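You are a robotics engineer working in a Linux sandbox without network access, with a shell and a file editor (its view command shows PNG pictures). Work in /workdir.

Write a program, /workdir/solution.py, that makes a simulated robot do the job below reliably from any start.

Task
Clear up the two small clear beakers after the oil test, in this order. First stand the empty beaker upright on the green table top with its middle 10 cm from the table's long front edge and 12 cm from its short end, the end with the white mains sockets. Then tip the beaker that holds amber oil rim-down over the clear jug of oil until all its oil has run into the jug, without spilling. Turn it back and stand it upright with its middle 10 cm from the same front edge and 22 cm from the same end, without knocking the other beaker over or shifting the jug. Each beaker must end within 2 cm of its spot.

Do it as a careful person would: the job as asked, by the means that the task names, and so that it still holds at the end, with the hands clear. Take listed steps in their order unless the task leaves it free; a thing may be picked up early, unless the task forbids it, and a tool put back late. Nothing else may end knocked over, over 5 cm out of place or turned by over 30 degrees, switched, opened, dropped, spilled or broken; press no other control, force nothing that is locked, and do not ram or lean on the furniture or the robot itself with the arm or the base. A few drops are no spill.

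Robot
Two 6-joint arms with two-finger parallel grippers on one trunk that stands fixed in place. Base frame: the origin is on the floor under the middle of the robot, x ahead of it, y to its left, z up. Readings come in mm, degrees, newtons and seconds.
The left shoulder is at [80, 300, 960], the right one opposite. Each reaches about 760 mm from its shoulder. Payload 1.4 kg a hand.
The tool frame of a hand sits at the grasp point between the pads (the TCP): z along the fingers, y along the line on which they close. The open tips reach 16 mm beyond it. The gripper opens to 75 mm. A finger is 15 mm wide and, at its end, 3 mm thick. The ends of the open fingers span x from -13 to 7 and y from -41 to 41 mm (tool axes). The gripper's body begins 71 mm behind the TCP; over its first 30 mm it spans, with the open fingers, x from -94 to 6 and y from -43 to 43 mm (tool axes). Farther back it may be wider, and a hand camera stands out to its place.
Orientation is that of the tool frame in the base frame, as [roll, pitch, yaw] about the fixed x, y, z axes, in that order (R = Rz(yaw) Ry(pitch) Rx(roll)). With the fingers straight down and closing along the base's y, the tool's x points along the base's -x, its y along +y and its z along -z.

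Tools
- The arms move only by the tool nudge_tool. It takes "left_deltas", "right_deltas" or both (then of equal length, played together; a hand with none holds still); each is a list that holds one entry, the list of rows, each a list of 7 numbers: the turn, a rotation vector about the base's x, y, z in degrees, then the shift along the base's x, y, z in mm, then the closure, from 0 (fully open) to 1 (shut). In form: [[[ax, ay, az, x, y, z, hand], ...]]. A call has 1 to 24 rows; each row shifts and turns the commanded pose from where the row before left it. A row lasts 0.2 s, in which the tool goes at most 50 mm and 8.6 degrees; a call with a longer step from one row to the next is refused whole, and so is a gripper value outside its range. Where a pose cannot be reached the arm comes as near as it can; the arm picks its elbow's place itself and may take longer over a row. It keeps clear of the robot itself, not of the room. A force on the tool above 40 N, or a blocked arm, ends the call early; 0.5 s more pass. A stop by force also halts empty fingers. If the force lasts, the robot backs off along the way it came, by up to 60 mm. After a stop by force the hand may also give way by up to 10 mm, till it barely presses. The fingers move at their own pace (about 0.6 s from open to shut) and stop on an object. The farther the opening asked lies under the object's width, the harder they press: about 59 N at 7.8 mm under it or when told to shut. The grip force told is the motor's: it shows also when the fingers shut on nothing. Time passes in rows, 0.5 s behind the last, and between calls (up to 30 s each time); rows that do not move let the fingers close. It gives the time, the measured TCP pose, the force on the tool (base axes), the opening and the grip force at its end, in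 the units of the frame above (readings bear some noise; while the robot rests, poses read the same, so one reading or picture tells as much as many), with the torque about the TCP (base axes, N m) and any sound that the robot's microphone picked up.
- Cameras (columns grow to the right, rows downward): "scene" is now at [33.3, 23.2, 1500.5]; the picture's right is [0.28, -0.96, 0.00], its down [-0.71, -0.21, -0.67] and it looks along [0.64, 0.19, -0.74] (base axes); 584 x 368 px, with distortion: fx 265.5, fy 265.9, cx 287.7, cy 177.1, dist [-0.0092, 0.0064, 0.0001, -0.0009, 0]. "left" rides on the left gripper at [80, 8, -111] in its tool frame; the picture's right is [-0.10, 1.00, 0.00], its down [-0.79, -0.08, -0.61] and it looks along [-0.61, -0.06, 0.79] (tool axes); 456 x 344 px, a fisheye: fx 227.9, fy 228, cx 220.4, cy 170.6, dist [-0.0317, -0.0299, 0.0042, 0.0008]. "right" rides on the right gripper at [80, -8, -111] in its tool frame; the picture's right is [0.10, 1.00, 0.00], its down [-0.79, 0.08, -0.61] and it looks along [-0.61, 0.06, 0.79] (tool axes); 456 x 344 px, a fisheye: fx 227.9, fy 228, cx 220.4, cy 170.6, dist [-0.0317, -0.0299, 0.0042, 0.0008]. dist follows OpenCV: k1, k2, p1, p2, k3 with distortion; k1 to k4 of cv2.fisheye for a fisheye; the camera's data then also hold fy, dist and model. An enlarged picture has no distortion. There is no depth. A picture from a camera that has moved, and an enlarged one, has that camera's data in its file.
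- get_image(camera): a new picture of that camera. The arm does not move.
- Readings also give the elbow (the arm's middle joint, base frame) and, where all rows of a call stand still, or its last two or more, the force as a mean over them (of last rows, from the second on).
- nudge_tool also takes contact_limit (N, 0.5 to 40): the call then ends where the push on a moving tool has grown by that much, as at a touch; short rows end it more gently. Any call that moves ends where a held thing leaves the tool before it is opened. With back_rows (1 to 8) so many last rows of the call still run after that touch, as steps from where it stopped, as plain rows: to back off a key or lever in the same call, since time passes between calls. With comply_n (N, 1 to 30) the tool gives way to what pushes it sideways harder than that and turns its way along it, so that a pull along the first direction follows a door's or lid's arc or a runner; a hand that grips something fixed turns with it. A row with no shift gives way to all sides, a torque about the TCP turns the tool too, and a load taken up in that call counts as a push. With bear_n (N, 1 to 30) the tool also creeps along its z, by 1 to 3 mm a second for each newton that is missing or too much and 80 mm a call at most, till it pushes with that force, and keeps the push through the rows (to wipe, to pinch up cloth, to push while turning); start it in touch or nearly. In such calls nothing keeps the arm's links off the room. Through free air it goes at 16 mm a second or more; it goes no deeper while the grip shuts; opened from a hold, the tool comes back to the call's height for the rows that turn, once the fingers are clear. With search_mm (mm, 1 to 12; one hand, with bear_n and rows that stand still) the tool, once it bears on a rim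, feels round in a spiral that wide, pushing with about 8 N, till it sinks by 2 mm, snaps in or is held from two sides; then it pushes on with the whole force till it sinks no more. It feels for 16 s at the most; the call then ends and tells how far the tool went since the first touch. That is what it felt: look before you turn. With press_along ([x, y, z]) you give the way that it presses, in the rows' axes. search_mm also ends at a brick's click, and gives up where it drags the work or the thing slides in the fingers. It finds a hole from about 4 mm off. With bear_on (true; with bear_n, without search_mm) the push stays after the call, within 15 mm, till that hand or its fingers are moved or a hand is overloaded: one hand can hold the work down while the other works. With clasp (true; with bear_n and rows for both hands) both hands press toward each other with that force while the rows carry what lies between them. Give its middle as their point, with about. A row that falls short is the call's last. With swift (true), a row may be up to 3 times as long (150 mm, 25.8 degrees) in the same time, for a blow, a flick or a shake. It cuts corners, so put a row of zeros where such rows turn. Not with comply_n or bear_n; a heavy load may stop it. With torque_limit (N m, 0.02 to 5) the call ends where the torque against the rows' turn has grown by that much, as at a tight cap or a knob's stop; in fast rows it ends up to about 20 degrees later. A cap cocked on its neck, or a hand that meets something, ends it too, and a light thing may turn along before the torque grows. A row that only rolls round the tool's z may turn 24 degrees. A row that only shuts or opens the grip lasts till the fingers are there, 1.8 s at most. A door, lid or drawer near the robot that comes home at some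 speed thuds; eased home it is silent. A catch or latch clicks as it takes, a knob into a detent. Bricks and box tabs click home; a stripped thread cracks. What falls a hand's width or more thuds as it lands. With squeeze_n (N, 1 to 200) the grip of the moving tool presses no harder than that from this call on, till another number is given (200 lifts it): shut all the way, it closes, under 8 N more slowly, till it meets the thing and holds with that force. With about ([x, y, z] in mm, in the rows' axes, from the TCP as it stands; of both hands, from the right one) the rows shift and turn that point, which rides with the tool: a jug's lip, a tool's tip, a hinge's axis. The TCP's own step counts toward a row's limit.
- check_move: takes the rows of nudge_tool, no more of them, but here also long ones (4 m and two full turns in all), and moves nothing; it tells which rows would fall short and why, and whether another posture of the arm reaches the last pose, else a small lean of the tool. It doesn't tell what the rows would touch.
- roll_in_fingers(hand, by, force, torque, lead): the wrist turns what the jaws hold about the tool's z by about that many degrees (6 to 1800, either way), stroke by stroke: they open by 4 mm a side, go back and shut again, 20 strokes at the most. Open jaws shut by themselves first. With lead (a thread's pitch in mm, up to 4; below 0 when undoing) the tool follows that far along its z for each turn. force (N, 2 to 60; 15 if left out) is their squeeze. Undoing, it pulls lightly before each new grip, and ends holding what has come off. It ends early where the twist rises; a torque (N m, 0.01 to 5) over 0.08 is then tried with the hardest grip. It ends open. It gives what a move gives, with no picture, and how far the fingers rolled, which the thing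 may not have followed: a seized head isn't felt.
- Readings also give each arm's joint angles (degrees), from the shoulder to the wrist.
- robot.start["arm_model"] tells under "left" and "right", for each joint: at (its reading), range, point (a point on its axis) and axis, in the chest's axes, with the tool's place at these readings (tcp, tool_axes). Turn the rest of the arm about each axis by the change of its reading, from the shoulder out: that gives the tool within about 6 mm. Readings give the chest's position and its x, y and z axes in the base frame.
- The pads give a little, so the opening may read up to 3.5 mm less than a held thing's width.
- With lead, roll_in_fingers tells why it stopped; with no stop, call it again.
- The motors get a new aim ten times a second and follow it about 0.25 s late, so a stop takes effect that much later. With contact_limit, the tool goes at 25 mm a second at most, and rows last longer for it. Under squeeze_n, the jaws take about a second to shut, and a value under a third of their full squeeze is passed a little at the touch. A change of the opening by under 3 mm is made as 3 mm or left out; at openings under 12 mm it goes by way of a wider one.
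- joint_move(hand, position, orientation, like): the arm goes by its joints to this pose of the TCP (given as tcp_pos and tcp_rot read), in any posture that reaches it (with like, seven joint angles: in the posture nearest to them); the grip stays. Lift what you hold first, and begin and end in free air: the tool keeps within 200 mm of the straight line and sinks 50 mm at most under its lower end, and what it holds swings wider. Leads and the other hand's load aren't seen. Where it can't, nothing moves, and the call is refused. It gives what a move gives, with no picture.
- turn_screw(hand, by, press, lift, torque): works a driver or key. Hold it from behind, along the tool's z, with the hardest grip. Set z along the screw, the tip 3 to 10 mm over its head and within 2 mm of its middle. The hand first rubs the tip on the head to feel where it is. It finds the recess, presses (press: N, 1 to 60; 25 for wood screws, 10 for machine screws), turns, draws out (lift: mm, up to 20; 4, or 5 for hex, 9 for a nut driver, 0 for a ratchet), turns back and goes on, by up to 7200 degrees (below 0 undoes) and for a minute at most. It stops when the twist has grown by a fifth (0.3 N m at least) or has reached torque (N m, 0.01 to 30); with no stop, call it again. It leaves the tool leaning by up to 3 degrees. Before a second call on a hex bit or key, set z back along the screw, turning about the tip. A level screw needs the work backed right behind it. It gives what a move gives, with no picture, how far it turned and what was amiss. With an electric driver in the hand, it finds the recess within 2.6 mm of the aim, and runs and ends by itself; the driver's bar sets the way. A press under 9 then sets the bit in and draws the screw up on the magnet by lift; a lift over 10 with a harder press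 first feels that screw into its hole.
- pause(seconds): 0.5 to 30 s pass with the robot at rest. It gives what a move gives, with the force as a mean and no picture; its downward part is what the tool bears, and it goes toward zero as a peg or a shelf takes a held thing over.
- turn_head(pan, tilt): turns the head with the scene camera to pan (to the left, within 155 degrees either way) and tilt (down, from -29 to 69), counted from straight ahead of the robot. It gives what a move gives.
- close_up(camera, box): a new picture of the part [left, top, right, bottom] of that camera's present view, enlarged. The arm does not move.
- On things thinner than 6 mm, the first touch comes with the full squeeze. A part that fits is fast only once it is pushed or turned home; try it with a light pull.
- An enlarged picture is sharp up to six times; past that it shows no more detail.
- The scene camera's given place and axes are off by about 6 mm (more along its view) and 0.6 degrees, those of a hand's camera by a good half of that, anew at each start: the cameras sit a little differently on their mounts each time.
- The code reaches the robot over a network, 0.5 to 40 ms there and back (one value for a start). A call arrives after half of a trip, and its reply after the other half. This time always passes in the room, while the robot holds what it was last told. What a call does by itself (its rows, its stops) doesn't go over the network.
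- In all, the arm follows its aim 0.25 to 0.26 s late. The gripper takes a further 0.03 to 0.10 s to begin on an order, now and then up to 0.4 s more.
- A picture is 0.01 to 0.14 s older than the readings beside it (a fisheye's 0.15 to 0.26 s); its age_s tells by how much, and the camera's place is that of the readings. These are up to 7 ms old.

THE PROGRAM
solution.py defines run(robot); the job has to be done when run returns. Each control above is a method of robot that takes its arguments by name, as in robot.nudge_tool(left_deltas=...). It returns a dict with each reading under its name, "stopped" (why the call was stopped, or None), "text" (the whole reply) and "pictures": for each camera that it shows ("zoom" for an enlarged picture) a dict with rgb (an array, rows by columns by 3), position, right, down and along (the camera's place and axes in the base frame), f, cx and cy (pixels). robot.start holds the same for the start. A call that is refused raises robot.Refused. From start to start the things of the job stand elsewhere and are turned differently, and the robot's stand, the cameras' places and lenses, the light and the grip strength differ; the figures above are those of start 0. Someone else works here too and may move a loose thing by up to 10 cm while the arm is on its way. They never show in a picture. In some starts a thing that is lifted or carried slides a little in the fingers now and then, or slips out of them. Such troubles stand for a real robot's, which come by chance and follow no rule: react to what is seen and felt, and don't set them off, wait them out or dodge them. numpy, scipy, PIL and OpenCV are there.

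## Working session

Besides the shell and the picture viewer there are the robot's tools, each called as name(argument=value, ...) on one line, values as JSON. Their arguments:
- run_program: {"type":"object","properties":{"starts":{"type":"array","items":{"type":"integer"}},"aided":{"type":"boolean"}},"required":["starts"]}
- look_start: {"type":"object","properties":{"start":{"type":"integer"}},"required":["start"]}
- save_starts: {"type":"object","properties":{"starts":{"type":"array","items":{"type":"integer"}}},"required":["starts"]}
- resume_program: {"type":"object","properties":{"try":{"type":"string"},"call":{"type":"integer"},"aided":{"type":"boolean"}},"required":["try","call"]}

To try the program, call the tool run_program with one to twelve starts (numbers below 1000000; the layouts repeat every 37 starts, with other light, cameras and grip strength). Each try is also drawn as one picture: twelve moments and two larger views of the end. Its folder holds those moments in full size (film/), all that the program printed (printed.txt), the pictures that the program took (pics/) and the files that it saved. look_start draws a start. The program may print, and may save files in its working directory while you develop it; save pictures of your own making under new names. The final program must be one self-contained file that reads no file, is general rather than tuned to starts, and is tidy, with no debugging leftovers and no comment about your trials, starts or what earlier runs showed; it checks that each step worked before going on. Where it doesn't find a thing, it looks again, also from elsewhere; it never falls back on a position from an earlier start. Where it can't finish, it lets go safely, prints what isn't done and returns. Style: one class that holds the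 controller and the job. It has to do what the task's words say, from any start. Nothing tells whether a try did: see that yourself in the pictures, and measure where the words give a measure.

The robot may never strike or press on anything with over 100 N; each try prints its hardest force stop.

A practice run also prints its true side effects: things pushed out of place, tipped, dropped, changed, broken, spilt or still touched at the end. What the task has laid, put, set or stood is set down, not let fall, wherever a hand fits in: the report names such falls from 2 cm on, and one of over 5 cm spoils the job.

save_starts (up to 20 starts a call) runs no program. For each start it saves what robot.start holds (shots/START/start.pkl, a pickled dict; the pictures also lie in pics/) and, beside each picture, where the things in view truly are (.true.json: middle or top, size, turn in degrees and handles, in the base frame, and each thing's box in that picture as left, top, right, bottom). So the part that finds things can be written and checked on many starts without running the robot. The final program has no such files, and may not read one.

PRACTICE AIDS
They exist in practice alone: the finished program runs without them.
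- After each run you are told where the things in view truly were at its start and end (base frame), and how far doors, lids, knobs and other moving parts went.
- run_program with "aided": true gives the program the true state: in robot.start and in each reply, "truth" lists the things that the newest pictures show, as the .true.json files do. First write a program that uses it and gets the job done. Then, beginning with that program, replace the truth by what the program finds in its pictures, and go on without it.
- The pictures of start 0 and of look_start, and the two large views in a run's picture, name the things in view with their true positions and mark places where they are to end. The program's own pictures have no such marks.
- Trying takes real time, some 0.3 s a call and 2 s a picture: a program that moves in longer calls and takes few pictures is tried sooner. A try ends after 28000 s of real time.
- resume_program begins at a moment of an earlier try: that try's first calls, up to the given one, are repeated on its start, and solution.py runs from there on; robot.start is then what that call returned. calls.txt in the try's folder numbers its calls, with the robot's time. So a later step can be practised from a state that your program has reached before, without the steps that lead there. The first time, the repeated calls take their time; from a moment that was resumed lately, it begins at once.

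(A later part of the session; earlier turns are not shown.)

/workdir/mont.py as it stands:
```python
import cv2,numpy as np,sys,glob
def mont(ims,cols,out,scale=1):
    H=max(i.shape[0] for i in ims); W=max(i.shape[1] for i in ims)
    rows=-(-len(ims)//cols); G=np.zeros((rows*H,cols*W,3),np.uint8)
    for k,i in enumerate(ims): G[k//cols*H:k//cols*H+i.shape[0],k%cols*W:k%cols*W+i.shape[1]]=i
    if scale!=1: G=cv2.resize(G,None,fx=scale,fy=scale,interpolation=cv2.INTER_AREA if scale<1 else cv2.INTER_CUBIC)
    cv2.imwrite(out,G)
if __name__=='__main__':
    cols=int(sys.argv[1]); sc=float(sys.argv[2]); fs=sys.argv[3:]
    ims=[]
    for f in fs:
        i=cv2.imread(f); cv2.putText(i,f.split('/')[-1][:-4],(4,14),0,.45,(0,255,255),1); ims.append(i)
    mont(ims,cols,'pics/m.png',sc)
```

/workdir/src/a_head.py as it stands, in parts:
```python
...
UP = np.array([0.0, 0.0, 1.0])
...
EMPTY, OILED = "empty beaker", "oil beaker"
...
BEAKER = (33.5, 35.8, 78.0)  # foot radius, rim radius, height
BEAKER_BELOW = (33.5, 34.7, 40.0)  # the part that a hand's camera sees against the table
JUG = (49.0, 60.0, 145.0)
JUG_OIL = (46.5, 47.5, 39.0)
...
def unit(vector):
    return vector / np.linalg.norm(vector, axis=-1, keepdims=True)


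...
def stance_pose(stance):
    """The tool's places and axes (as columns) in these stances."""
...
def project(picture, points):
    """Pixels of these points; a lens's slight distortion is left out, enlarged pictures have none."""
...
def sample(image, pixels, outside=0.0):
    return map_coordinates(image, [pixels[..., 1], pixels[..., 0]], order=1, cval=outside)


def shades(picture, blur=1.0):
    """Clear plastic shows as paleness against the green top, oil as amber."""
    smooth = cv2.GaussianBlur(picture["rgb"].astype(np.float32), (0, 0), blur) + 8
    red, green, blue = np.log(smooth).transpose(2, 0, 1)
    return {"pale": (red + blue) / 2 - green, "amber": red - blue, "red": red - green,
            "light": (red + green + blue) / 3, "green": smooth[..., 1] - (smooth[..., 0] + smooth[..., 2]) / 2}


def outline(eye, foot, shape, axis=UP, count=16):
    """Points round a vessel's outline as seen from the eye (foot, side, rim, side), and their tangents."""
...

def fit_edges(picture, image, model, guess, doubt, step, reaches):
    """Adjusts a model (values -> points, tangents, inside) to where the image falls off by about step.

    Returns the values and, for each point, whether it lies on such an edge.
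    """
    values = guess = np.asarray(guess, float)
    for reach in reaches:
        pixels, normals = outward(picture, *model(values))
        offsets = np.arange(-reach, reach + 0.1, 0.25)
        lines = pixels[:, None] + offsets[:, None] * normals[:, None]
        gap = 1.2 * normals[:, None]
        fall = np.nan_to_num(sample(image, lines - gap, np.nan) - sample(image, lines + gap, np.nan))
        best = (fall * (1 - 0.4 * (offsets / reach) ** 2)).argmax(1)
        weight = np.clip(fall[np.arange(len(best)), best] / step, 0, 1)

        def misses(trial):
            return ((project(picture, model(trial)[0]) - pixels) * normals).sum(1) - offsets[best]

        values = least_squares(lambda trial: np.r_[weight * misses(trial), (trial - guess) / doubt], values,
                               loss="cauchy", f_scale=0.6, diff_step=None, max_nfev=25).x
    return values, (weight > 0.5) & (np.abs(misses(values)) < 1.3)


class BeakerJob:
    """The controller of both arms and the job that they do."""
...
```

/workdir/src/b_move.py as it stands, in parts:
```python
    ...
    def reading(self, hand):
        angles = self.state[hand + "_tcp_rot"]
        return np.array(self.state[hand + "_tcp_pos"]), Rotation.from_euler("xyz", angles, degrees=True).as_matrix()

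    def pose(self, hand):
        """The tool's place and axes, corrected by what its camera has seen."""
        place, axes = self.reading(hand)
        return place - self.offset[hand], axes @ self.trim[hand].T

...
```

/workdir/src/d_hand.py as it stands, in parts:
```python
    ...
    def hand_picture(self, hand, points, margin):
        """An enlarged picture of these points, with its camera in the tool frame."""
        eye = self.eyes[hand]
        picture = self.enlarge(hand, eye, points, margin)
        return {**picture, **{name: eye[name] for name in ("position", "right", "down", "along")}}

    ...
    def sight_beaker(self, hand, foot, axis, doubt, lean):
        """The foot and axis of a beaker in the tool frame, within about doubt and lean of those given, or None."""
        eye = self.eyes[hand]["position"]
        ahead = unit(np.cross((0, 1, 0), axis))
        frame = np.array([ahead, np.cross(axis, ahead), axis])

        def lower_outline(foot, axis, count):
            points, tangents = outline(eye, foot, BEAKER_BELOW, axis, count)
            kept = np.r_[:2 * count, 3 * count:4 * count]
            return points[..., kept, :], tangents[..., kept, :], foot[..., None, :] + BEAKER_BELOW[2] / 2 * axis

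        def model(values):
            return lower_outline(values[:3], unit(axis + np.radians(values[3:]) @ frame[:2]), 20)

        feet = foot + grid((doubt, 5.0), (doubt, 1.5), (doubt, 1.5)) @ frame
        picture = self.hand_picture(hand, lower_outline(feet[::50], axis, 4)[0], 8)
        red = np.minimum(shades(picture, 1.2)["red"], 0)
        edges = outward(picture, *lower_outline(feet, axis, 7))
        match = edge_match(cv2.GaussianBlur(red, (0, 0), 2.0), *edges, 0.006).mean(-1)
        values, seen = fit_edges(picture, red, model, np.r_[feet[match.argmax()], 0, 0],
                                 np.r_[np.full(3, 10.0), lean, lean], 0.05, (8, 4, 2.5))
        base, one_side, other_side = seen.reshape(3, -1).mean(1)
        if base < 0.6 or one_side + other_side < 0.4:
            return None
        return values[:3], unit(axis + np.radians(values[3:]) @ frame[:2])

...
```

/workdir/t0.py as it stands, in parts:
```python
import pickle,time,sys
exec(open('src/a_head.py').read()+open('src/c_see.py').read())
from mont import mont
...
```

```bash
cd /workdir && grep -v '^ *\. ' runs/010_start2/dev.txt | grep -v '> \(vessels\|route\|exact\|locate\|adjust\|check\|anyth\)' | cut -c1-210
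```

```text
> park right
  < route [399.5, -302.6, 1010.0, -0.0, 89.5] [200.0, -560.0, 1010.0, -60.0, 50.0] [200.0, -560.0, 1040.0, -60.0, 50.0] [200.0, -560.0, 1040.0, -60.0, 50.0] [200.0, -560.0, 1040.0, -60.0, 50.0]
> park left
  < route [306.7, 301.2, 1010.0, 0.1, 89.7] [200.0, 560.0, 1010.0, 60.0, 50.0] [200.0, 560.0, 1040.0, 60.0, 50.0] [200.0, 560.0, 1040.0, 60.0, 50.0] [200.0, 560.0, 1040.0, 60.0, 50.0]
> find_table
  # 0 scene G[531.0, -128.0] z[800.0, 880.0] t0 S[483.0, -8.0] z[800.0, 880.0] t0 O[505.0, 245.0] z[800.0, 945.0] t0
  # 1 scene G[531.0, -128.0] z[800.0, 880.0] t0 S[483.0, -8.0] z[800.0, 880.0] t0 O[505.0, 245.0] z[800.0, 945.0] t0
  < exact_corner True  0.0s
> survey
  # 2 scene G[531.0, -128.0] z[800.0, 880.0] t0 S[483.0, -8.0] z[800.0, 880.0] t0 O[505.0, 245.0] z[800.0, 945.0] t0
  # 3 scene G[531.0, -128.0] z[800.0, 880.0] t0 S[483.0, -8.0] z[800.0, 880.0] t0 O[505.0, 245.0] z[800.0, 945.0] t0
  < exact_corner True  0.0s
  # 4 scene G[531.0, -128.0] z[800.0, 880.0] t0 S[483.0, -8.0] z[800.0, 880.0] t0 O[505.0, 245.0] z[800.0, 945.0] t0
  < vessels [532.7, 249.7]1.00/0.92
  < vessels [500.3, 2.6]1.00/0.90 [551.6, -119.0]1.00/0.89 [513.3, 250.8]0.69/0.50 [426.9, -207.7]0.41/0.48 [483.6, -211.7]0.45/0.47
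< survey (0.73,0.00) j[532.7, 249.7][561.1, 139.4] e[551.6, -119.0][192.5, 157.7] o[500.3, 2.6][314.0, 106.6] corner [394.2, -311.1, 800.0] 0.7s
> best_hand empty beaker
< best_hand right  0.0s
> pick_up right empty beaker
  < route [201.3, -559.4, 1038.4, -59.9, 50.0] [465.0, -169.0, 1038.4, 30.0, 35.0] [465.0, -169.0, 1010.0, 30.0, 35.0] [465.0, -169.0, 1010.0, 30.0, 35.0] [465.0, -169.0, 905.0, 30.0, 35.0]
    # 5 scene G[531.0, -128.0] z[800.0, 880.0] t0 S[483.0, -8.0] z[800.0, 880.0] t0 O[505.0, 245.0] z[800.0, 945.0] t0
    < vessels [533.0, 250.2]1.00/0.92
    < vessels [500.0, 2.5]1.00/0.90 [514.1, 236.9]0.58/0.51 [559.2, -146.6]0.61/0.50 [492.4, -95.9]0.58/0.49 [551.7, -239.3]0.56/0.46
  < anything_moved False j[532.7, 249.7][561.1, 139.4] e[551.6, -119.0][192.5, 157.7] o[500.3, 2.6][314.0, 106.6] corner [394.2, -311.1, 800.0] 0.6s
    # 6 right G[531.0, -128.0] z[800.0, 880.0] t0 S[483.0, -8.0] z[800.0, 880.0] t0 O[505.0, 245.0] z[800.0, 945.0] t0
  < adjust_eye None [80.0, -6.4, -114.2]0.96 0.1s
    # 7 right G[531.0, -128.0] z[800.0, 880.0] t0 S[483.0, -8.0] z[800.0, 880.0] t0 O[505.0, 245.0] z[800.0, 945.0] t0
  < locate_hand None [-34.0, -4.5, 13.2] trim [0.2, -9.0, -0.4] 0.7s
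    # 8 right G[531.0, -128.0] z[800.0, 880.0] t0 S[483.0, -8.0] z[800.0, 880.0] t0 O[505.0, 245.0] z[800.0, 945.0] t0
  < locate_hand None [-33.1, -3.6, 17.2] trim [0.9, -6.9, -1.5] 0.1s
    # 9 right G[531.0, -128.0] z[800.0, 880.0] t0 S[483.0, -8.0] z[800.0, 880.0] t0 O[505.0, 245.0] z[800.0, 945.0] t0
  < locate_hand None [-30.3, -5.8, 17.9] trim [0.7, -7.0, -1.3] 0.1s
    # 10 right G[531.0, -128.0] z[800.0, 880.0] t0 S[483.0, -8.0] z[800.0, 880.0] t0 O[505.0, 245.0] z[800.0, 945.0] t0
  < locate_hand None [-29.8, -7.5, 18.3] trim [0.7, -6.9, -1.3] 0.1s
    # 11 right G[531.0, -128.0] z[800.0, 880.0] t0 S[483.0, -8.0] z[800.0, 880.0] t0 O[505.0, 245.0] z[800.0, 945.0] t0
  < locate_hand None [-30.4, -7.3, 18.2] trim [0.8, -7.1, -1.4] 0.1s
    # 12 right G[531.0, -128.0] z[800.0, 880.0] t0 S[483.0, -8.0] z[800.0, 880.0] t0 O[505.0, 245.0] z[800.0, 945.0] t0
  < locate_hand None [-30.5, -5.3, 19.1] trim [0.7, -7.3, -1.2] 0.1s
    # 13 right G[531.0, -128.0] z[800.0, 880.0] t0 S[483.0, -8.0] z[800.0, 880.0] t0 O[505.0, 245.0] z[800.0, 945.0] t0
  < locate_hand None [-30.8, -5.1, 19.5] trim [0.6, -7.5, -1.1] 0.1s
    # 14 right G[529.0, -126.0] z[827.0, 907.0] t0 S[483.0, -8.0] z[800.0, 880.0] t0 O[505.0, 245.0] z[800.0, 945.0] t0
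  < check_grasp None ([35.7, -0.1, 26.3],[-0.82, 0.0, -0.57]) 0.1s
> set_down
  < route [549.6, -118.8, 873.5, 30.2, 35.2] [494.0, -191.4, 873.5, -20.0, 35.0] [494.0, -191.4, 878.0, -20.0, 35.0] [494.0, -191.4, 878.0, -20.0, 35.0] [494.0, -191.4, 878.0, -20.0, 35.0]
    # 15 scene G[475.0, -204.0] z[838.0, 929.0] t7 S[483.0, -8.0] z[800.0, 880.0] t0 O[505.0, 245.0] z[800.0, 945.0] t0
    < vessels [532.6, 249.9]1.00/0.92
    < vessels [500.7, 2.5]1.00/0.90 [512.3, 251.1]0.64/0.47 [601.3, -182.8]0.62/0.46 [538.4, -175.8]0.53/0.44
  < anything_moved False j[532.7, 249.7][561.1, 139.4] e[551.6, -119.0][192.5, 157.7] o[500.3, 2.6][314.0, 106.6] corner [394.2, -311.1, 800.0] 0.5s
    # 16 right G[475.0, -204.0] z[838.0, 929.0] t7 S[483.0, -8.0] z[800.0, 880.0] t0 O[505.0, 245.0] z[800.0, 945.0] t0
  < check_grasp None ([35.8, -0.1, 27.0],[-0.82, 0.0, -0.57]) 0.1s
  > touch_down right 844.80
> park right
  < route [397.5, -156.4, 1010.0, -20.1, 35.0] [298.7, -358.2, 1010.0, -40.1, 42.5] [298.7, -358.2, 1040.0, -40.1, 42.5] [200.0, -560.0, 1040.0, -60.0, 50.0] [200.0, -560.0, 1040.0, -60.0, 50.0]
> park left
> survey
  # 17 scene G[482.0, -205.0] z[800.0, 880.0] t0 S[483.0, -8.0] z[800.0, 880.0] t0 O[505.0, 245.0] z[800.0, 945.0] t0
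  # 18 scene G[482.0, -205.0] z[800.0, 880.0] t0 S[483.0, -8.0] z[800.0, 880.0] t0 O[505.0, 245.0] z[800.0, 945.0] t0
  < exact_corner True  0.0s
  # 19 scene G[482.0, -205.0] z[800.0, 880.0] t0 S[483.0, -8.0] z[800.0, 880.0] t0 O[505.0, 245.0] z[800.0, 945.0] t0
  < vessels [533.1, 249.7]1.00/0.92
  < vessels [500.6, 2.7]1.00/0.90 [500.7, -196.9]0.91/0.80 [513.9, 251.6]0.75/0.50 [426.7, -87.0]0.31/0.42
< survey (0.69,0.00) j[533.1, 249.7][561.2, 140.1] e[500.7, -196.9][114.5, 106.5] o[500.6, 2.7][314.1, 107.0] corner [394.5, -311.2, 800.0] 0.7s
> best_hand oil beaker
  > plan_pour left ([36.9, 0.0, 25.8],[-0.82, 0.0, -0.57])
  < plan_pour (0.35,<(27, 3)>,<(27, 3, 3)>)  0.1s
  > plan_pour right ([36.9, 0.0, 25.8],[-0.82, 0.0, -0.57])
  < plan_pour (29.23,<(5, 3)>,<(5, 3, 3)>)  0.1s
< best_hand left  0.1s
> pick_up left oil beaker
  < route [200.2, 559.9, 1039.8, 59.9, 49.7] [400.6, 2.7, 1039.8, 0.0, 35.0] [400.6, 2.7, 1010.0, 0.0, 35.0] [400.6, 2.7, 1010.0, 0.0, 35.0] [400.6, 2.7, 905.0, 0.0, 35.0]
    # 20 scene G[482.0, -205.0] z[800.0, 880.0] t0 S[483.0, -8.0] z[800.0, 880.0] t0 O[505.0, 245.0] z[800.0, 945.0] t0
    < vessels [534.1, 250.6]0.77/0.73
    < vessels [501.0, -197.1]0.91/0.81 [455.8, -58.6]0.59/0.46 [513.4, -48.6]0.55/0.44 [504.0, 29.3]0.38/0.41
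  < anything_moved False j[533.1, 249.7][561.2, 140.1] e[500.7, -196.9][114.5, 106.5] o[500.6, 2.7][314.1, 107.0] corner [394.5, -311.2, 800.0] 0.6s
    # 21 left G[482.0, -205.0] z[800.0, 880.0] t0 S[483.0, -8.0] z[800.0, 880.0] t0 O[505.0, 245.0] z[800.0, 945.0] t0
  < adjust_eye None [78.3, 8.0, -111.4]0.94 0.1s
    # 22 left G[482.0, -205.0] z[800.0, 880.0] t0 S[483.0, -8.0] z[800.0, 880.0] t0 O[505.0, 245.0] z[800.0, 945.0] t0
  < locate_hand None [-24.8, -16.8, 3.8] trim [0.7, -5.6, -1.0] 0.7s
    # 23 left G[482.0, -205.0] z[800.0, 880.0] t0 S[483.0, -8.0] z[800.0, 880.0] t0 O[505.0, 245.0] z[800.0, 945.0] t0
  < locate_hand None [-19.0, -15.3, 4.1] trim [1.1, -2.5, -1.8] 0.1s
    # 24 left G[482.0, -205.0] z[800.0, 880.0] t0 S[483.0, -8.0] z[800.0, 880.0] t0 O[505.0, 245.0] z[800.0, 945.0] t0
  < locate_hand None [-16.5, -13.7, 4.6] trim [1.1, -2.5, -1.8] 0.1s
    # 25 left G[482.0, -205.0] z[800.0, 880.0] t0 S[483.0, -8.0] z[800.0, 880.0] t0 O[505.0, 245.0] z[800.0, 945.0] t0
  < locate_hand None [-11.0, -14.9, 3.9] trim [1.4, -1.3, -2.2] 0.1s
    # 26 left G[482.0, -205.0] z[800.0, 880.0] t0 S[483.0, -8.0] z[826.0, 906.0] t0 O[505.0, 245.0] z[800.0, 945.0] t0
  < check_grasp None ([37.8, 0.5, 15.4],[-0.81, -0.0, -0.58]) 0.1s
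> pour
    # 27 scene G[482.0, -205.0] z[800.0, 880.0] t0 S[483.0, -8.0] z[826.0, 906.0] t0 O[505.0, 245.0] z[800.0, 945.0] t0
    < vessels
    < vessels [501.4, -197.1]0.91/0.80 [427.7, 41.4]0.56/0.48 [558.1, -32.8]0.48/0.46 [426.3, -86.7]0.41/0.43
  < anything_moved False j[533.1, 249.7][561.2, 140.1] e[500.7, -196.9][114.5, 106.5] o[500.6, 2.7][314.1, 107.0] corner [394.5, -311.2, 800.0] 0.6s
  > plan_pour left ([37.8, 0.5, 15.4],[-0.81, -0.0, -0.58])
  < plan_pour (0.95,<(28, 3)>,<(28, 3, 3)>)  0.1s
  < route [500.8, 2.5, 873.5, -0.1, 34.8] [522.0, 95.8, 873.5, 2.0, 34.9] [522.0, 95.8, 1013.7, 2.0, 34.9] [543.3, 289.1, 1013.7, -56.0, 35.0] [543.3, 289.1, 1013.7, -56.0, 35.0]
    # 28 scene G[482.0, -205.0] z[800.0, 880.0] t0 S[527.0, 280.0] z[974.0, 1060.0] t4 O[505.0, 245.0] z[800.0, 945.0] t0
    < vessels [533.4, 250.3]1.00/0.92
    < vessels [500.7, -196.9]0.91/0.79 [520.9, 235.8]0.72/0.50 [447.1, -56.1]0.47/0.42
  < anything_moved False j[533.1, 249.7][561.2, 140.1] e[500.7, -196.9][114.5, 106.5] o[500.6, 2.7][314.1, 107.0] corner [394.5, -311.2, 800.0] 0.5s
> set_down
  < route [541.7, 289.8, 1025.9, -55.3, 35.2] [517.8, 49.2, 1025.9, -32.6, 35.1] [517.8, 49.2, 878.0, -32.6, 35.1] [493.9, -91.4, 878.0, -70.0, 35.0] [493.9, -91.4, 878.0, -70.0, 35.0]
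    # 29 scene G[482.0, -205.0] z[800.0, 880.0] t0 S[485.0, -92.0] z[828.0, 911.0] t2 O[505.0, 245.0] z[800.0, 945.0] t0
    < vessels
    < vessels [500.8, -197.0]0.89/0.79 [501.6, -81.5]0.80/0.62 [584.4, -57.1]0.62/0.41
  < anything_moved False j[533.1, 249.7][561.2, 140.1] e[500.7, -196.9][114.5, 106.5] o[500.6, 2.7][314.1, 107.0] corner [394.5, -311.2, 800.0] 0.5s
    # 30 left G[482.0, -205.0] z[800.0, 880.0] t0 S[485.0, -92.0] z[828.0, 911.0] t2 O[505.0, 245.0] z[800.0, 945.0] t0
  < check_grasp None ([39.0, 0.0, 15.1],[-0.78, 0.0, -0.63]) 0.1s
  > touch_down left 839.86
> park left
  < route [466.3, -13.5, 1010.0, -69.9, 39.5] [383.1, 173.3, 1010.0, -34.9, 44.8] [383.1, 173.3, 1040.0, -34.9, 44.8] [200.0, 560.0, 1040.0, 60.0, 50.0] [200.0, 560.0, 1040.0, 60.0, 50.0]
> park right
> survey
  # 31 scene G[482.0, -205.0] z[800.0, 880.0] t0 S[486.0, -112.0] z[800.0, 880.0] t0 O[505.0, 245.0] z[800.0, 945.0] t0
  # 32 scene G[482.0, -205.0] z[800.0, 880.0] t0 S[486.0, -112.0] z[800.0, 880.0] t0 O[505.0, 245.0] z[800.0, 945.0] t0
  < exact_corner True  0.0s
  # 33 scene G[482.0, -205.0] z[800.0, 880.0] t0 S[486.0, -112.0] z[800.0, 880.0] t0 O[505.0, 245.0] z[800.0, 945.0] t0
  < vessels [535.8, 251.7]1.00/0.93
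  < vessels [506.1, -102.7]0.95/0.87 [499.8, -196.4]0.89/0.78 [524.9, 235.5]0.78/0.56 [445.0, -85.5]0.56/0.50
< survey (0.00,0.00) j[535.8, 251.7][563.2, 142.5] e[499.8, -196.4][115.0, 105.7] o[506.1, -102.7][208.8, 112.1] corner [394.4, -311.2, 800.0] 0.6s
> best_hand oil beaker
< best_hand left  0.0s
> pick_up left oil beaker
  < route [198.0, 559.2, 1035.0, 60.1, 50.8] [393.3, 177.5, 1035.0, -40.0, 42.9] [393.3, 177.5, 1010.0, -40.0, 42.9] [488.7, -4.2, 1010.0, -80.0, 35.0] [488.7, -4.2, 905.0, -80.0, 35.0]
    # 34 scene G[482.0, -205.0] z[800.0, 880.0] t0 S[486.0, -112.0] z[800.0, 880.0] t0 O[505.0, 245.0] z[800.0, 945.0] t0
    < vessels [536.0, 251.8]1.00/0.93
    < vessels [506.1, -102.7]0.97/0.88 [500.7, -197.0]0.91/0.81 [512.4, 235.2]0.77/0.55 [445.3, -85.3]0.56/0.53 [571.0, 38.3]0.61/0.51
  < anything_moved False j[535.8, 251.7][563.2, 142.5] e[499.8, -196.4][115.0, 105.7] o[506.1, -102.7][208.8, 112.1] corner [394.4, -311.2, 800.0] 0.5s
    # 35 left G[482.0, -205.0] z[800.0, 880.0] t0 S[486.0, -112.0] z[800.0, 880.0] t0 O[505.0, 245.0] z[800.0, 945.0] t0
  < adjust_eye None [78.1, 7.9, -111.2]0.96 0.1s
    # 36 left G[482.0, -205.0] z[800.0, 880.0] t0 S[486.0, -112.0] z[800.0, 880.0] t0 O[505.0, 245.0] z[800.0, 945.0] t0
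  < locate_hand None [-21.4, -8.4, 0.1] trim [0.5, -4.5, -0.9] 0.7s
    # 37 left G[482.0, -205.0] z[800.0, 880.0] t0 S[486.0, -112.0] z[800.0, 880.0] t0 O[505.0, 245.0] z[800.0, 945.0] t0
  < locate_hand None [-20.7, -24.9, 2.2] trim [-0.0, -1.0, -0.1] 0.1s
    # 38 left G[482.0, -205.0] z[800.0, 880.0] t0 S[486.0, -112.0] z[800.0, 880.0] t0 O[505.0, 245.0] z[800.0, 945.0] t0
  < locate_hand None [-21.2, -23.7, 3.9] trim [0.0, -1.2, -0.2] 0.1s
    # 39 left G[482.0, -205.0] z[800.0, 880.0] t0 S[486.0, -112.0] z[800.0, 880.0] t0 O[505.0, 245.0] z[800.0, 945.0] t0
  < locate_hand None [-21.4, -23.6, 4.4] trim [0.1, -1.1, -0.2] 0.1s
    # 40 left G[482.0, -205.0] z[800.0, 880.0] t0 S[486.0, -114.0] z[829.0, 910.0] t0 O[505.0, 245.0] z[800.0, 945.0] t0
  < check_grasp None ([34.4, 0.1, 16.7],[-0.78, -0.0, -0.63]) 0.1s
> set_down
  < route [505.8, -102.6, 872.9, -80.0, 35.5] [494.0, -91.4, 872.9, -70.0, 35.0] [494.0, -91.4, 878.0, -70.0, 35.0] [494.0, -91.4, 878.0, -70.0, 35.0] [494.0, -91.4, 878.0, -70.0, 35.0]
    # 41 scene G[482.0, -205.0] z[800.0, 880.0] t0 S[475.0, -104.0] z[837.0, 919.0] t1 O[505.0, 245.0] z[800.0, 945.0] t0
    < vessels
    < vessels [500.9, -197.1]0.91/0.79 [512.9, -99.2]0.70/0.54 [577.1, -71.1]0.66/0.42 [453.3, -86.6]0.58/0.40
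  < anything_moved False j[535.8, 251.7][563.2, 142.5] e[499.8, -196.4][115.0, 105.7] o[506.1, -102.7][208.8, 112.1] corner [394.4, -311.2, 800.0] 0.5s
    # 42 left G[482.0, -205.0] z[800.0, 880.0] t0 S[474.0, -104.0] z[837.0, 919.0] t1 O[505.0, 245.0] z[800.0, 945.0] t0
  < check_grasp None ([34.5, 0.1, 16.3],[-0.78, -0.0, -0.63]) 0.1s
  > touch_down left 837.06
> park left
  < route [465.0, -10.7, 1010.0, -69.9, 38.8] [465.0, -10.7, 1010.0, -69.9, 38.8] [465.0, -10.7, 1040.0, -69.9, 38.8] [200.0, 560.0, 1040.0, 60.0, 50.0] [200.0, 560.0, 1040.0, 60.0, 50.0]
> park right
> survey
  # 43 scene G[482.0, -205.0] z[800.0, 880.0] t0 S[474.0, -118.0] z[800.0, 880.0] t0 O[505.0, 245.0] z[800.0, 945.0] t0
  # 44 scene G[482.0, -205.0] z[800.0, 880.0] t0 S[474.0, -118.0] z[800.0, 880.0] t0 O[505.0, 245.0] z[800.0, 945.0] t0
  < exact_corner True  0.0s
  # 45 scene G[482.0, -205.0] z[800.0, 880.0] t0 S[474.0, -118.0] z[800.0, 880.0] t0 O[505.0, 245.0] z[800.0, 945.0] t0
  < vessels [535.8, 251.5]1.00/0.93
  < vessels [492.1, -108.4]0.94/0.84 [500.9, -197.0]0.89/0.80 [516.3, 251.8]0.78/0.58 [428.5, -91.7]0.42/0.50 [424.7, 446.1]0.38/0.42
< survey (0.00,0.00) j[535.8, 251.5][563.0, 142.5] e[500.9, -197.0][114.4, 106.8] o[492.1, -108.4][203.0, 98.2] corner [394.2, -311.1, 800.0] 0.6s
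> best_hand oil beaker
< best_hand left  0.0s
> pick_up left oil beaker
  < route [196.5, 558.0, 1034.3, 60.3, 50.8] [385.6, 174.1, 1034.3, -39.8, 42.9] [385.6, 174.1, 1010.0, -39.8, 42.9] [474.8, -9.9, 1010.0, -80.0, 35.0] [474.8, -9.9, 905.0, -80.0, 35.0]
    # 46 scene G[482.0, -205.0] z[800.0, 880.0] t0 S[474.0, -118.0] z[800.0, 880.0] t0 O[505.0, 245.0] z[800.0, 945.0] t0
    < vessels [533.2, 250.5]0.83/0.77 [549.6, 8.3]0.31/0.42
    < vessels [492.7, -108.6]0.89/0.81 [501.0, -196.8]0.92/0.81 [428.0, -87.8]0.50/0.57 [536.8, 16.1]0.61/0.47 [593.7, 51.9]0.70/0.44
  < anything_moved False j[535.8, 251.5][563.0, 142.5] e[500.9, -197.0][114.4, 106.8] o[492.1, -108.4][203.0, 98.2] corner [394.2, -311.1, 800.0] 0.6s
    # 47 left G[482.0, -205.0] z[800.0, 880.0] t0 S[474.0, -118.0] z[800.0, 880.0] t0 O[505.0, 245.0] z[800.0, 945.0] t0
  < adjust_eye None [78.1, 7.9, -111.2]0.96 0.1s
    # 48 left G[482.0, -205.0] z[800.0, 880.0] t0 S[474.0, -118.0] z[800.0, 880.0] t0 O[505.0, 245.0] z[800.0, 945.0] t0
  < locate_hand None [-20.1, -6.7, 2.5] trim [0.1, -5.0, -0.2] 0.8s
    # 49 left G[482.0, -205.0] z[800.0, 880.0] t0 S[474.0, -118.0] z[800.0, 880.0] t0 O[505.0, 245.0] z[800.0, 945.0] t0
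  < locate_hand None [-18.7, -25.1, 3.0] trim [0.1, -1.2, -0.2] 0.1s
    # 50 left G[482.0, -205.0] z[800.0, 880.0] t0 S[474.0, -118.0] z[800.0, 880.0] t0 O[505.0, 245.0] z[800.0, 945.0] t0
  < locate_hand None [-19.3, -23.8, 4.0] trim [0.1, -1.2, -0.2] 0.1s
    # 51 left G[482.0, -205.0] z[800.0, 880.0] t0 S[474.0, -118.0] z[800.0, 880.0] t0 O[505.0, 245.0] z[800.0, 945.0] t0
  < locate_hand None [-20.0, -23.6, 4.1] trim [0.1, -1.2, -0.2] 0.1s
    # 52 left G[482.0, -205.0] z[800.0, 880.0] t0 S[474.0, -118.0] z[825.0, 906.0] t0 O[505.0, 245.0] z[800.0, 945.0] t0
  < check_grasp None ([38.6, -0.2, 25.4],[-0.82, -0.01, -0.58]) 0.1s
> set_down
  < route [492.8, -108.7, 873.4, -80.1, 34.9] [493.3, -50.1, 873.4, -75.0, 35.0] [493.3, -50.1, 878.0, -75.0, 35.0] [493.9, -91.4, 878.0, -70.0, 35.0] [493.9, -91.4, 878.0, -70.0, 35.0]
    # 53 scene G[482.0, -205.0] z[800.0, 880.0] t0 S[476.0, -103.0] z[849.0, 933.0] t2 O[505.0, 245.0] z[800.0, 945.0] t0
    < vessels
    < vessels [500.4, -196.9]0.86/0.80 [538.3, -99.0]0.70/0.56
  < anything_moved False j[535.8, 251.5][563.0, 142.5] e[500.9, -197.0][114.4, 106.8] o[492.1, -108.4][203.0, 98.2] corner [394.2, -311.1, 800.0] 0.5s
    # 54 left G[482.0, -205.0] z[800.0, 880.0] t0 S[476.0, -103.0] z[849.0, 933.0] t2 O[505.0, 245.0] z[800.0, 945.0] t0
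  < check_grasp None ([38.6, -0.2, 25.4],[-0.82, -0.01, -0.58]) 0.1s
  > touch_down left 846.16
> park left
  < route [462.2, -3.2, 1010.0, -69.4, 35.5] [462.2, -3.2, 1010.0, -69.4, 35.5] [462.2, -3.2, 1040.0, -69.4, 35.5] [200.0, 560.0, 1040.0, 60.0, 50.0] [200.0, 560.0, 1040.0, 60.0, 50.0]
> park right
> survey
  # 55 scene G[482.0, -205.0] z[800.0, 880.0] t0 S[473.0, -108.0] z[800.0, 880.0] t0 O[505.0, 245.0] z[800.0, 945.0] t0
  # 56 scene G[482.0, -205.0] z[800.0, 880.0] t0 S[473.0, -108.0] z[800.0, 880.0] t0 O[505.0, 245.0] z[800.0, 945.0] t0
  < exact_corner True  0.0s
  # 57 scene G[482.0, -205.0] z[800.0, 880.0] t0 S[473.0, -108.0] z[800.0, 880.0] t0 O[505.0, 245.0] z[800.0, 945.0] t0
  < vessels [535.9, 251.5]1.00/0.93
  < vessels [491.9, -98.0]0.97/0.87 [500.7, -197.0]0.89/0.78 [525.4, 236.2]0.67/0.50 [427.5, -88.2]0.52/0.48
< survey (0.00,0.00) j[535.9, 251.5][563.1, 142.7] e[500.7, -197.0][114.7, 106.6] o[491.9, -98.0][213.6, 98.0] corner [394.3, -311.4, 800.0] 0.6s
```

View /workdir/runs/010_start2/film.png

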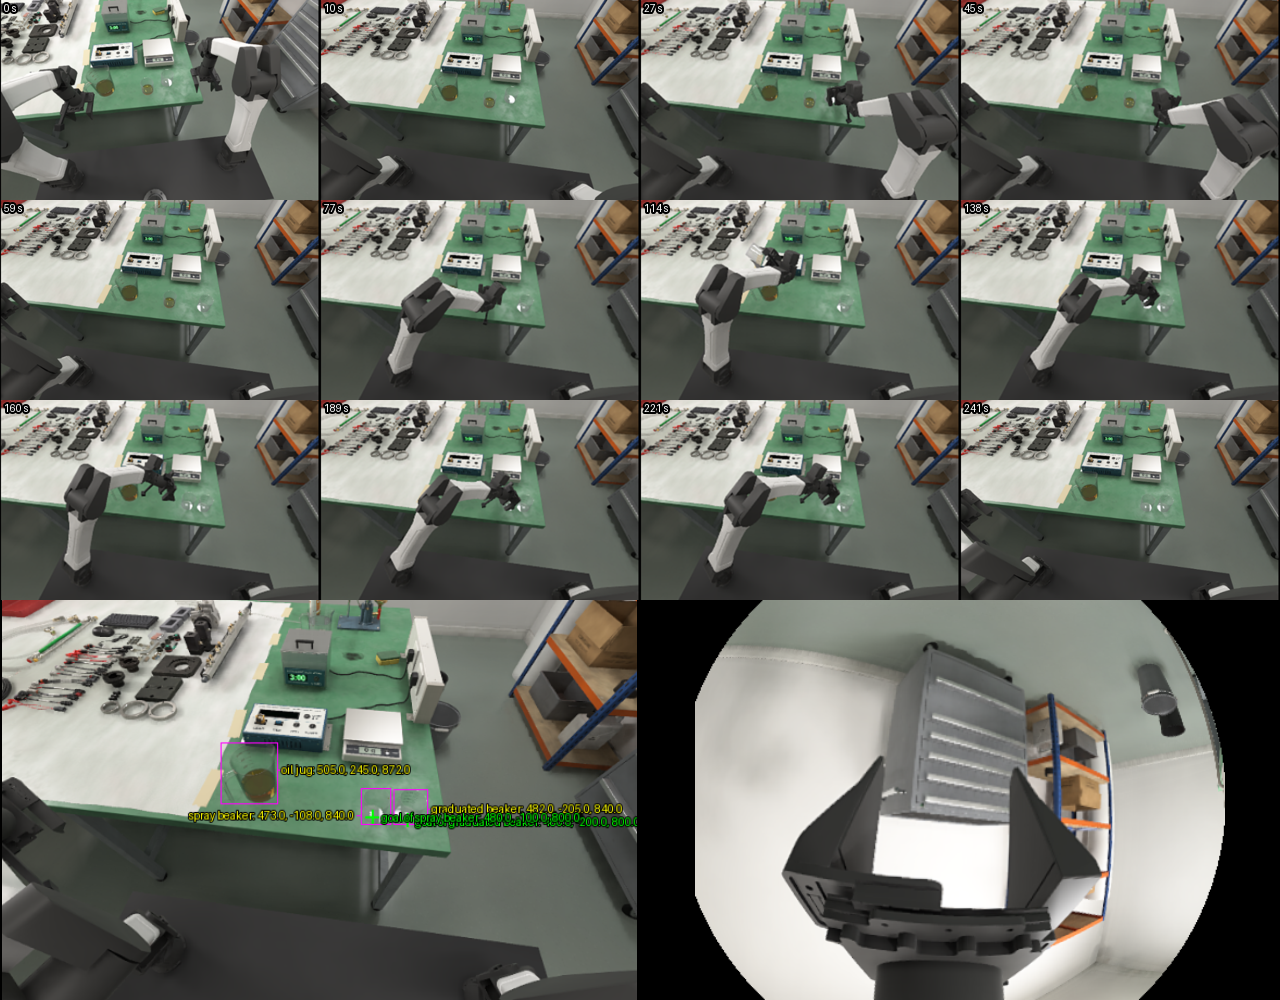

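```bash
cd /workdir && cat > rp.py <<'E'
import pickle,time,sys,glob
exec(''.join(open(f).read() for f in sorted(glob.glob('/workdir/src/[a-f]_*.py'))))
from mont import mont
from kin import layout
np.set_printoptions(precision=1,suppress=True,linewidth=220)
def load(run):
    f=sorted(glob.glob(f'/workdir/runs/{run}*/log.pkl'))[0]
    return pickle.load(open(f,'rb'))
def pic(e):
    p=dict(e['pic']); p['rgb']=cv2.imdecode(p['rgb'],1); return p
def job(e):
    j=BeakerJob.__new__(BeakerJob); j.__dict__.update(pickle.loads(pickle.dumps(e['me']))); j.state=e['state']; j.eyes=pickle.loads(pickle.dumps(e['eyes']))
    j.enlarge=lambda *a:pic(e); return j
def tr(e,k): return next((t for t in e['truth'] or [] if t['name'].startswith(k)),None)
def dots(im,px,col,sc=1):
    for x,y in px.reshape(-1,2): cv2.circle(im,(int((x+.5)*sc*16-8),int((y+.5)*sc*16-8)),16,col,-1,cv2.LINE_AA,4)
def handfit(e):
    j=job(e); h=e['cam']
    if 'locate_hand' in e['ctx']:
        P,R=j.pose(h); n=min((EMPTY,OILED),key=lambda n:np.linalg.norm(j.places[n]-P-100*R[:,2]*(P[2]>880)))
        a=((j.places[n]-P)@R,UP@R,45. if P[2]>880 else 15.,1.5)
    else: a=(*j.grasp,15.,5.)
    return j,h,a,j.sight_beaker(h,*a)
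def showhand(es,cols=4,sc=.85):
    ims=[]
    for e in es:
        j,h,a,r=handfit(e); p=j.hand_picture(h,None,0); im=p['rgb'][...,::-1].copy()
        if r: dots(im,project(p,outline(p['position'],r[0],BEAKER,r[1],14)[0]),(0,0,255))
        ims.append(im[::-1,::-1])
    mont(ims,cols,'/workdir/pics/m.png',sc)
E
python3 - <<'E'
from rp import *
L=load('010')
showhand([L[i] for i in(7,13,22,25,26,39,42,54)])
E
```

```text
(no output)
```

View /workdir/pics/m.png

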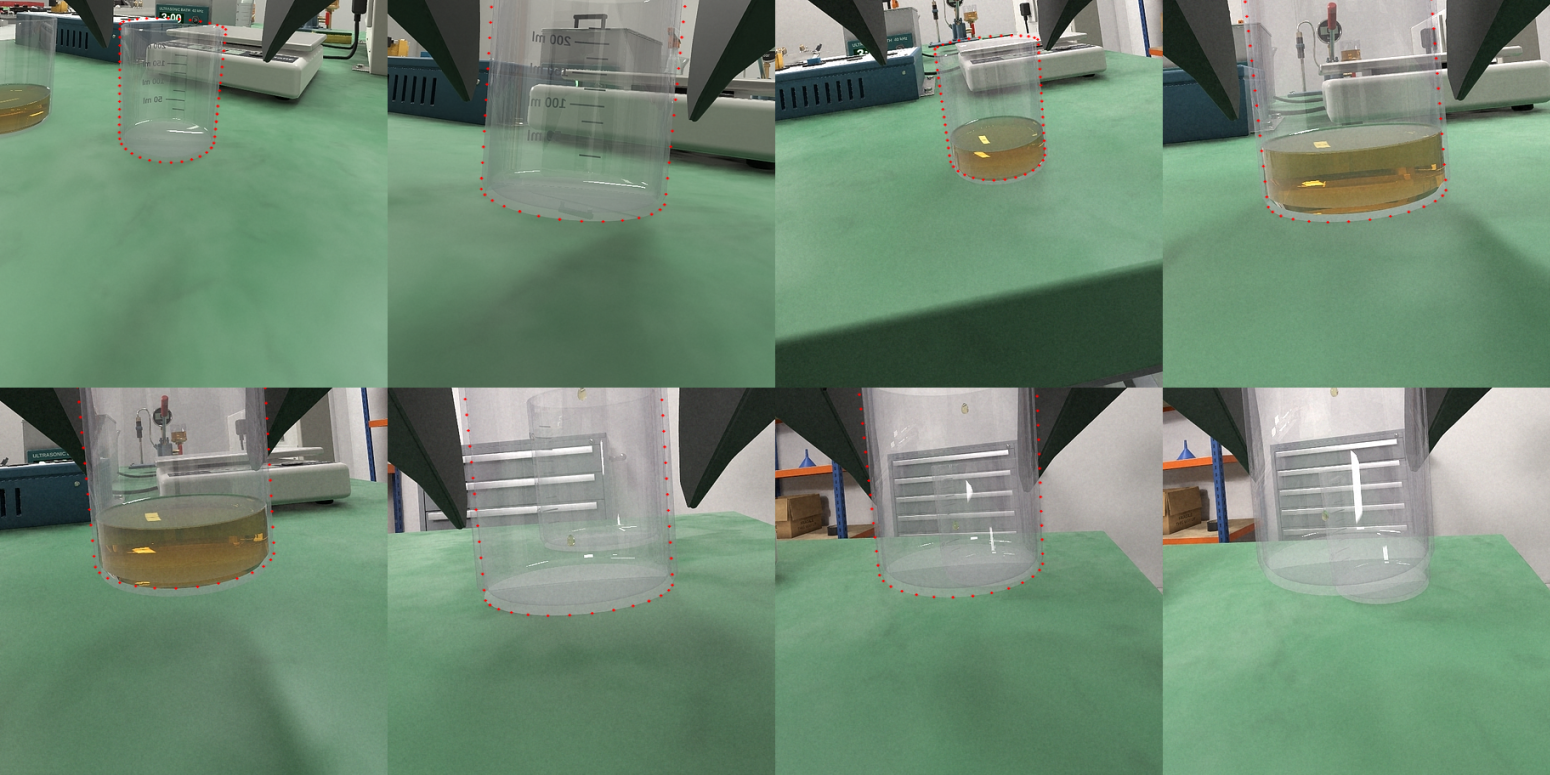

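```bash
cd /workdir && python3 - <<'E'
from rp import *
L=load('010'); ims=[]
for i,(x0,y0) in((13,(90,110)),(39,(80,130)),(26,(90,110))):
    p=pic(L[i]); im=p['rgb'][::-1,::-1,::-1]; r=shades(p,.8)['red'][::-1,::-1]
    g=cv2.cvtColor(np.clip((r+.5)*450,0,255).astype('u1'),8)
    y0=20 if i!=39 else 50
    ims.append(np.vstack([im[y0:y0+250,x0:x0+270],g[y0:y0+250,x0:x0+270]]))
mont(ims,3,'pics/m.png',2)
E
```

```text
(no output)
```

View /workdir/pics/m.png

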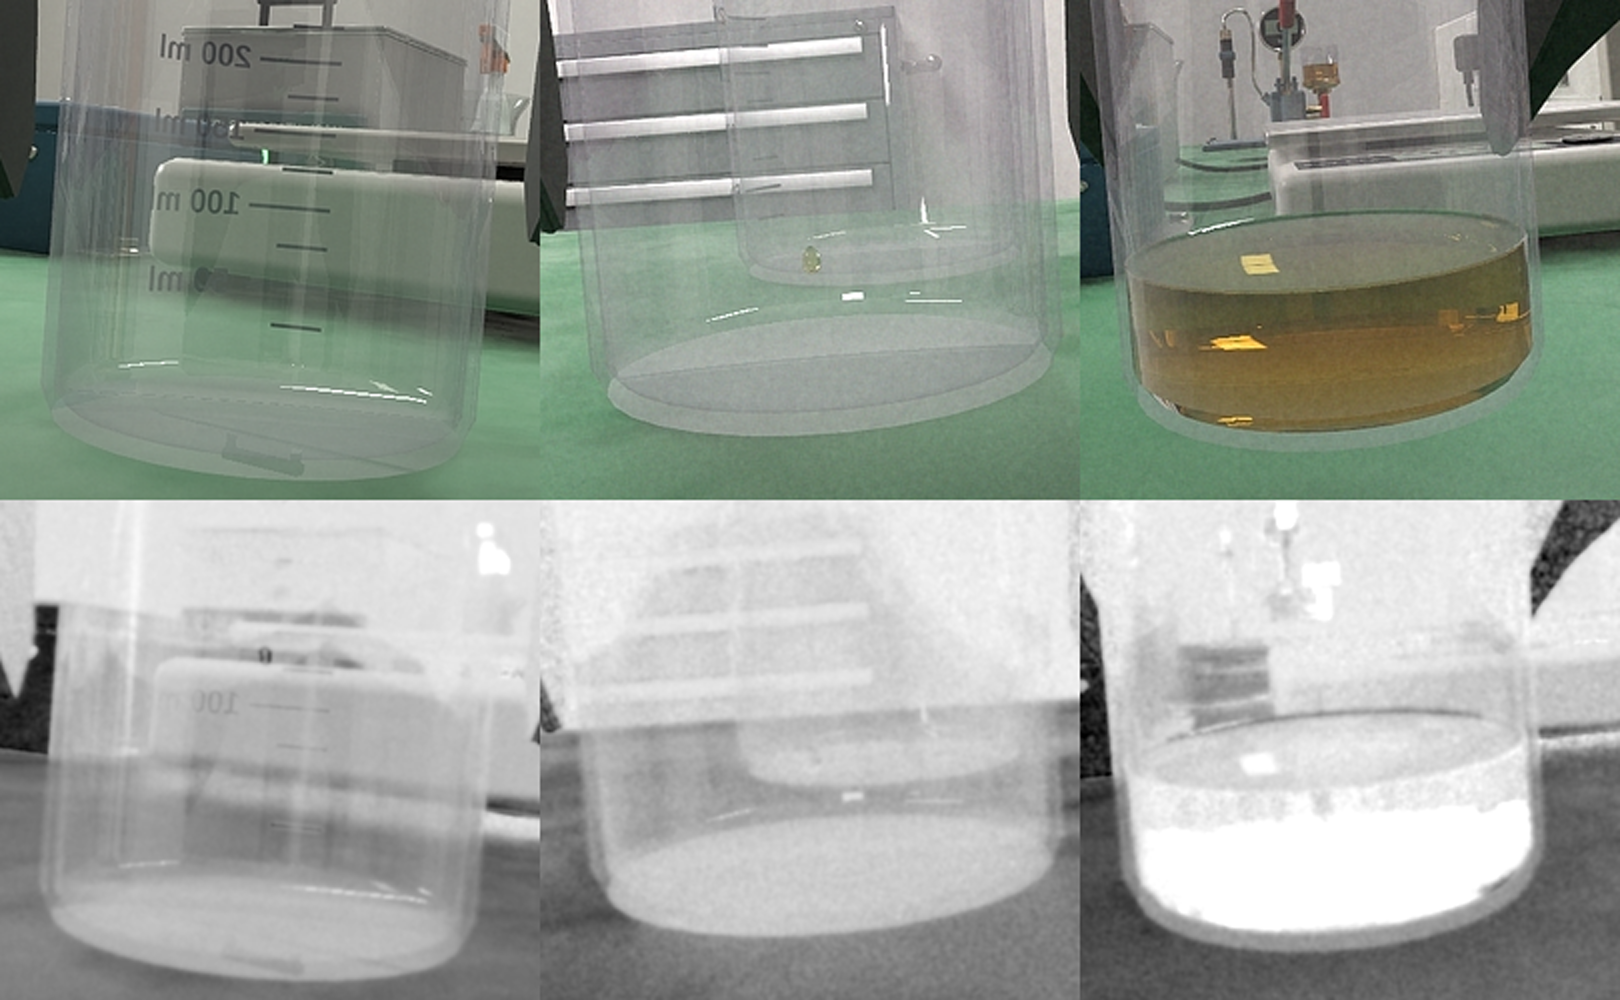

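```bash
cd /workdir && python3 - <<'E'
s=open('src/a_head.py').read()
old=s[s.index("        offsets = np.arange(-reach"):s.index("        weight = np.clip(fall")]
s=s.replace(old,'''        offsets = np.arange(-reach - 2.5, reach + 2.6, 0.25)
        profiles = sample(image, pixels[:, None] + offsets[:, None] * normals[:, None], np.nan)
        if outermost:
            profiles = np.minimum(profiles, profiles[:, -8:].mean(1, keepdims=True) + 2 * step)
        fall, offsets = np.nan_to_num(profiles[:, 5:-15] - profiles[:, 15:-5]), offsets[10:-10]
        best = (fall * (1 - 0.4 * (offsets / reach) ** 2)).argmax(1)
''')
s=s.replace("def fit_edges(picture, image, model, guess, doubt, step, reaches):","def fit_edges(picture, image, model, guess, doubt, step, reaches, outermost=False):")
s=s.replace(", diff_step=None","")
s=s.replace("BEAKER_BELOW = (33.5, 34.7, 40.0)  # the part that a hand's camera sees against the table\n","BEAKER_FOOT, BEAKER_WALL = 32.5, 35.0  # radii as a hand's camera shows them from near\n")
open('src/a_head.py','w').write(s)
s=open('src/d_hand.py').read()
old=s[s.index("        def lower_outline"):s.index("        def model(values)")]
s=s.replace(old,'''        def lower_outline(foot, axis, count):
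            base = outline(eye, foot, (BEAKER_FOOT, BEAKER_FOOT, 1), axis, count + 4)
            wall = outline(eye, foot + 7 * axis, (BEAKER_WALL, BEAKER_WALL, 30), axis, count)
            sides = np.r_[count:2 * count, 3 * count:4 * count]
            points, tangents = (np.concatenate([low[..., 2:count + 2, :], high[..., sides, :]], -2)
                                for low, high in zip(base, wall))
            return points, tangents, foot[..., None, :] + 20 * axis

''')
s=s.replace("lean, lean], 0.05, (8, 4, 2.5))","lean, lean], 0.05, (11, 6, 3), True)")
open('src/d_hand.py','w').write(s)
E
cat > t4.py <<'E'
import rp
from rp import *
def rows(run):
  L=load(run)
  for i,e in enumerate(L):
    if e['ctx'] and e['ctx'][-1] in('locate_hand','check_grasp'):
        j,h,a,r=handfit(e)
        if r is None: print(i,h[0],'None'); continue
        if 'locate_hand' in e['ctx']:
            P,R=j.reading(h); t=min((tr(e,'grad'),tr(e,'spray')),key=lambda t:np.linalg.norm(np.array(t['centre'])-P-R@r[0]) if t else 1e9)
            d=P+R@r[0]-[*t['centre'][:2],800]; hd=unit(R[:,2]*[1,1,0]); F=np.array([hd,np.cross(UP,hd),UP])
            print(i,h[0],'dist',round((R@r[0])@hd),'err a/s/z',F@d,'lean',np.degrees(F@R@r[1])[:2])
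        else:
            R=stance_pose([0,0,0,0,35.])[1]; print(i,h[0],'held',R@r[0],np.degrees(R@r[1])[:2])
if __name__=='__main__': rows(sys.argv[1])
E
python3 t4.py 010; python3 - <<'E'
from rp import *
L=load('010')
showhand([L[i] for i in(7,13,22,25,26,39,42,54)])
E
```

```text
7 r dist 87 err a/s/z [ 8.9 10.5 20.3] lean [-5.5  0.3]
8 r dist 71 err a/s/z [ 1.2  9.9 23.2] lean [-5.4  1.5]
9 r dist 45 err a/s/z [ 1.   7.  21.4] lean [-6.   1.3]
10 r dist 43 err a/s/z [ 0.9  5.4 21.3] lean [-6.1  1.2]
11 r dist 44 err a/s/z [-0.1  5.9 21.6] lean [-6.4  1.1]
12 r dist 32 err a/s/z [ 2.6  7.6 20. ] lean [-5.7  1.3]
13 r dist 31 err a/s/z [ 2.6  7.8 20.4] lean [-5.7  1.4]
14 r held [  2.7   0.2 -46. ] [0.8 0.3]
16 r None
22 l dist 85 err a/s/z [ 2.5 -9.4  5.7] lean [-0.5  2.5]
23 l dist 70 err a/s/z [ 1.3 -7.7  6. ] lean [-1.3  3. ]
24 l dist 45 err a/s/z [ 6.5 -5.   4.1] lean [-0.7  2.4]
25 l dist 24 err a/s/z [ 3.  -6.1  5.8] lean [-1.5  3.1]
26 l held [ -6.7   0.8 -43.7] [-0.9 -0.5]
30 l held [ -7.4  -0.6 -44.4] [-0.9  0.8]
36 l dist 104 err a/s/z [10.4 -2.8  3.1] lean [-1.   1.2]
37 l dist 72 err a/s/z [10.6 -2.9  4.6] lean [-1.1  0.5]
38 l None
39 l None
40 l held [ -2.7  -0.1 -41.8] [-0.6 -0.6]
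42 l None
48 l dist 96 err a/s/z [ 9.3 -1.8  4.9] lean [-1.   0.3]
49 l dist 74 err a/s/z [ 9.9 -3.1  6.1] lean [-1.7  0.3]
50 l dist 31 err a/s/z [ 9.8 -3.4  5.7] lean [-1.   0.4]
51 l dist 18 err a/s/z [ 9.5 -4.1  5.7] lean [-1.2  0.3]
52 l held [ -5.6   0.1 -45.3] [ 0.5 -0.3]
54 l None
```

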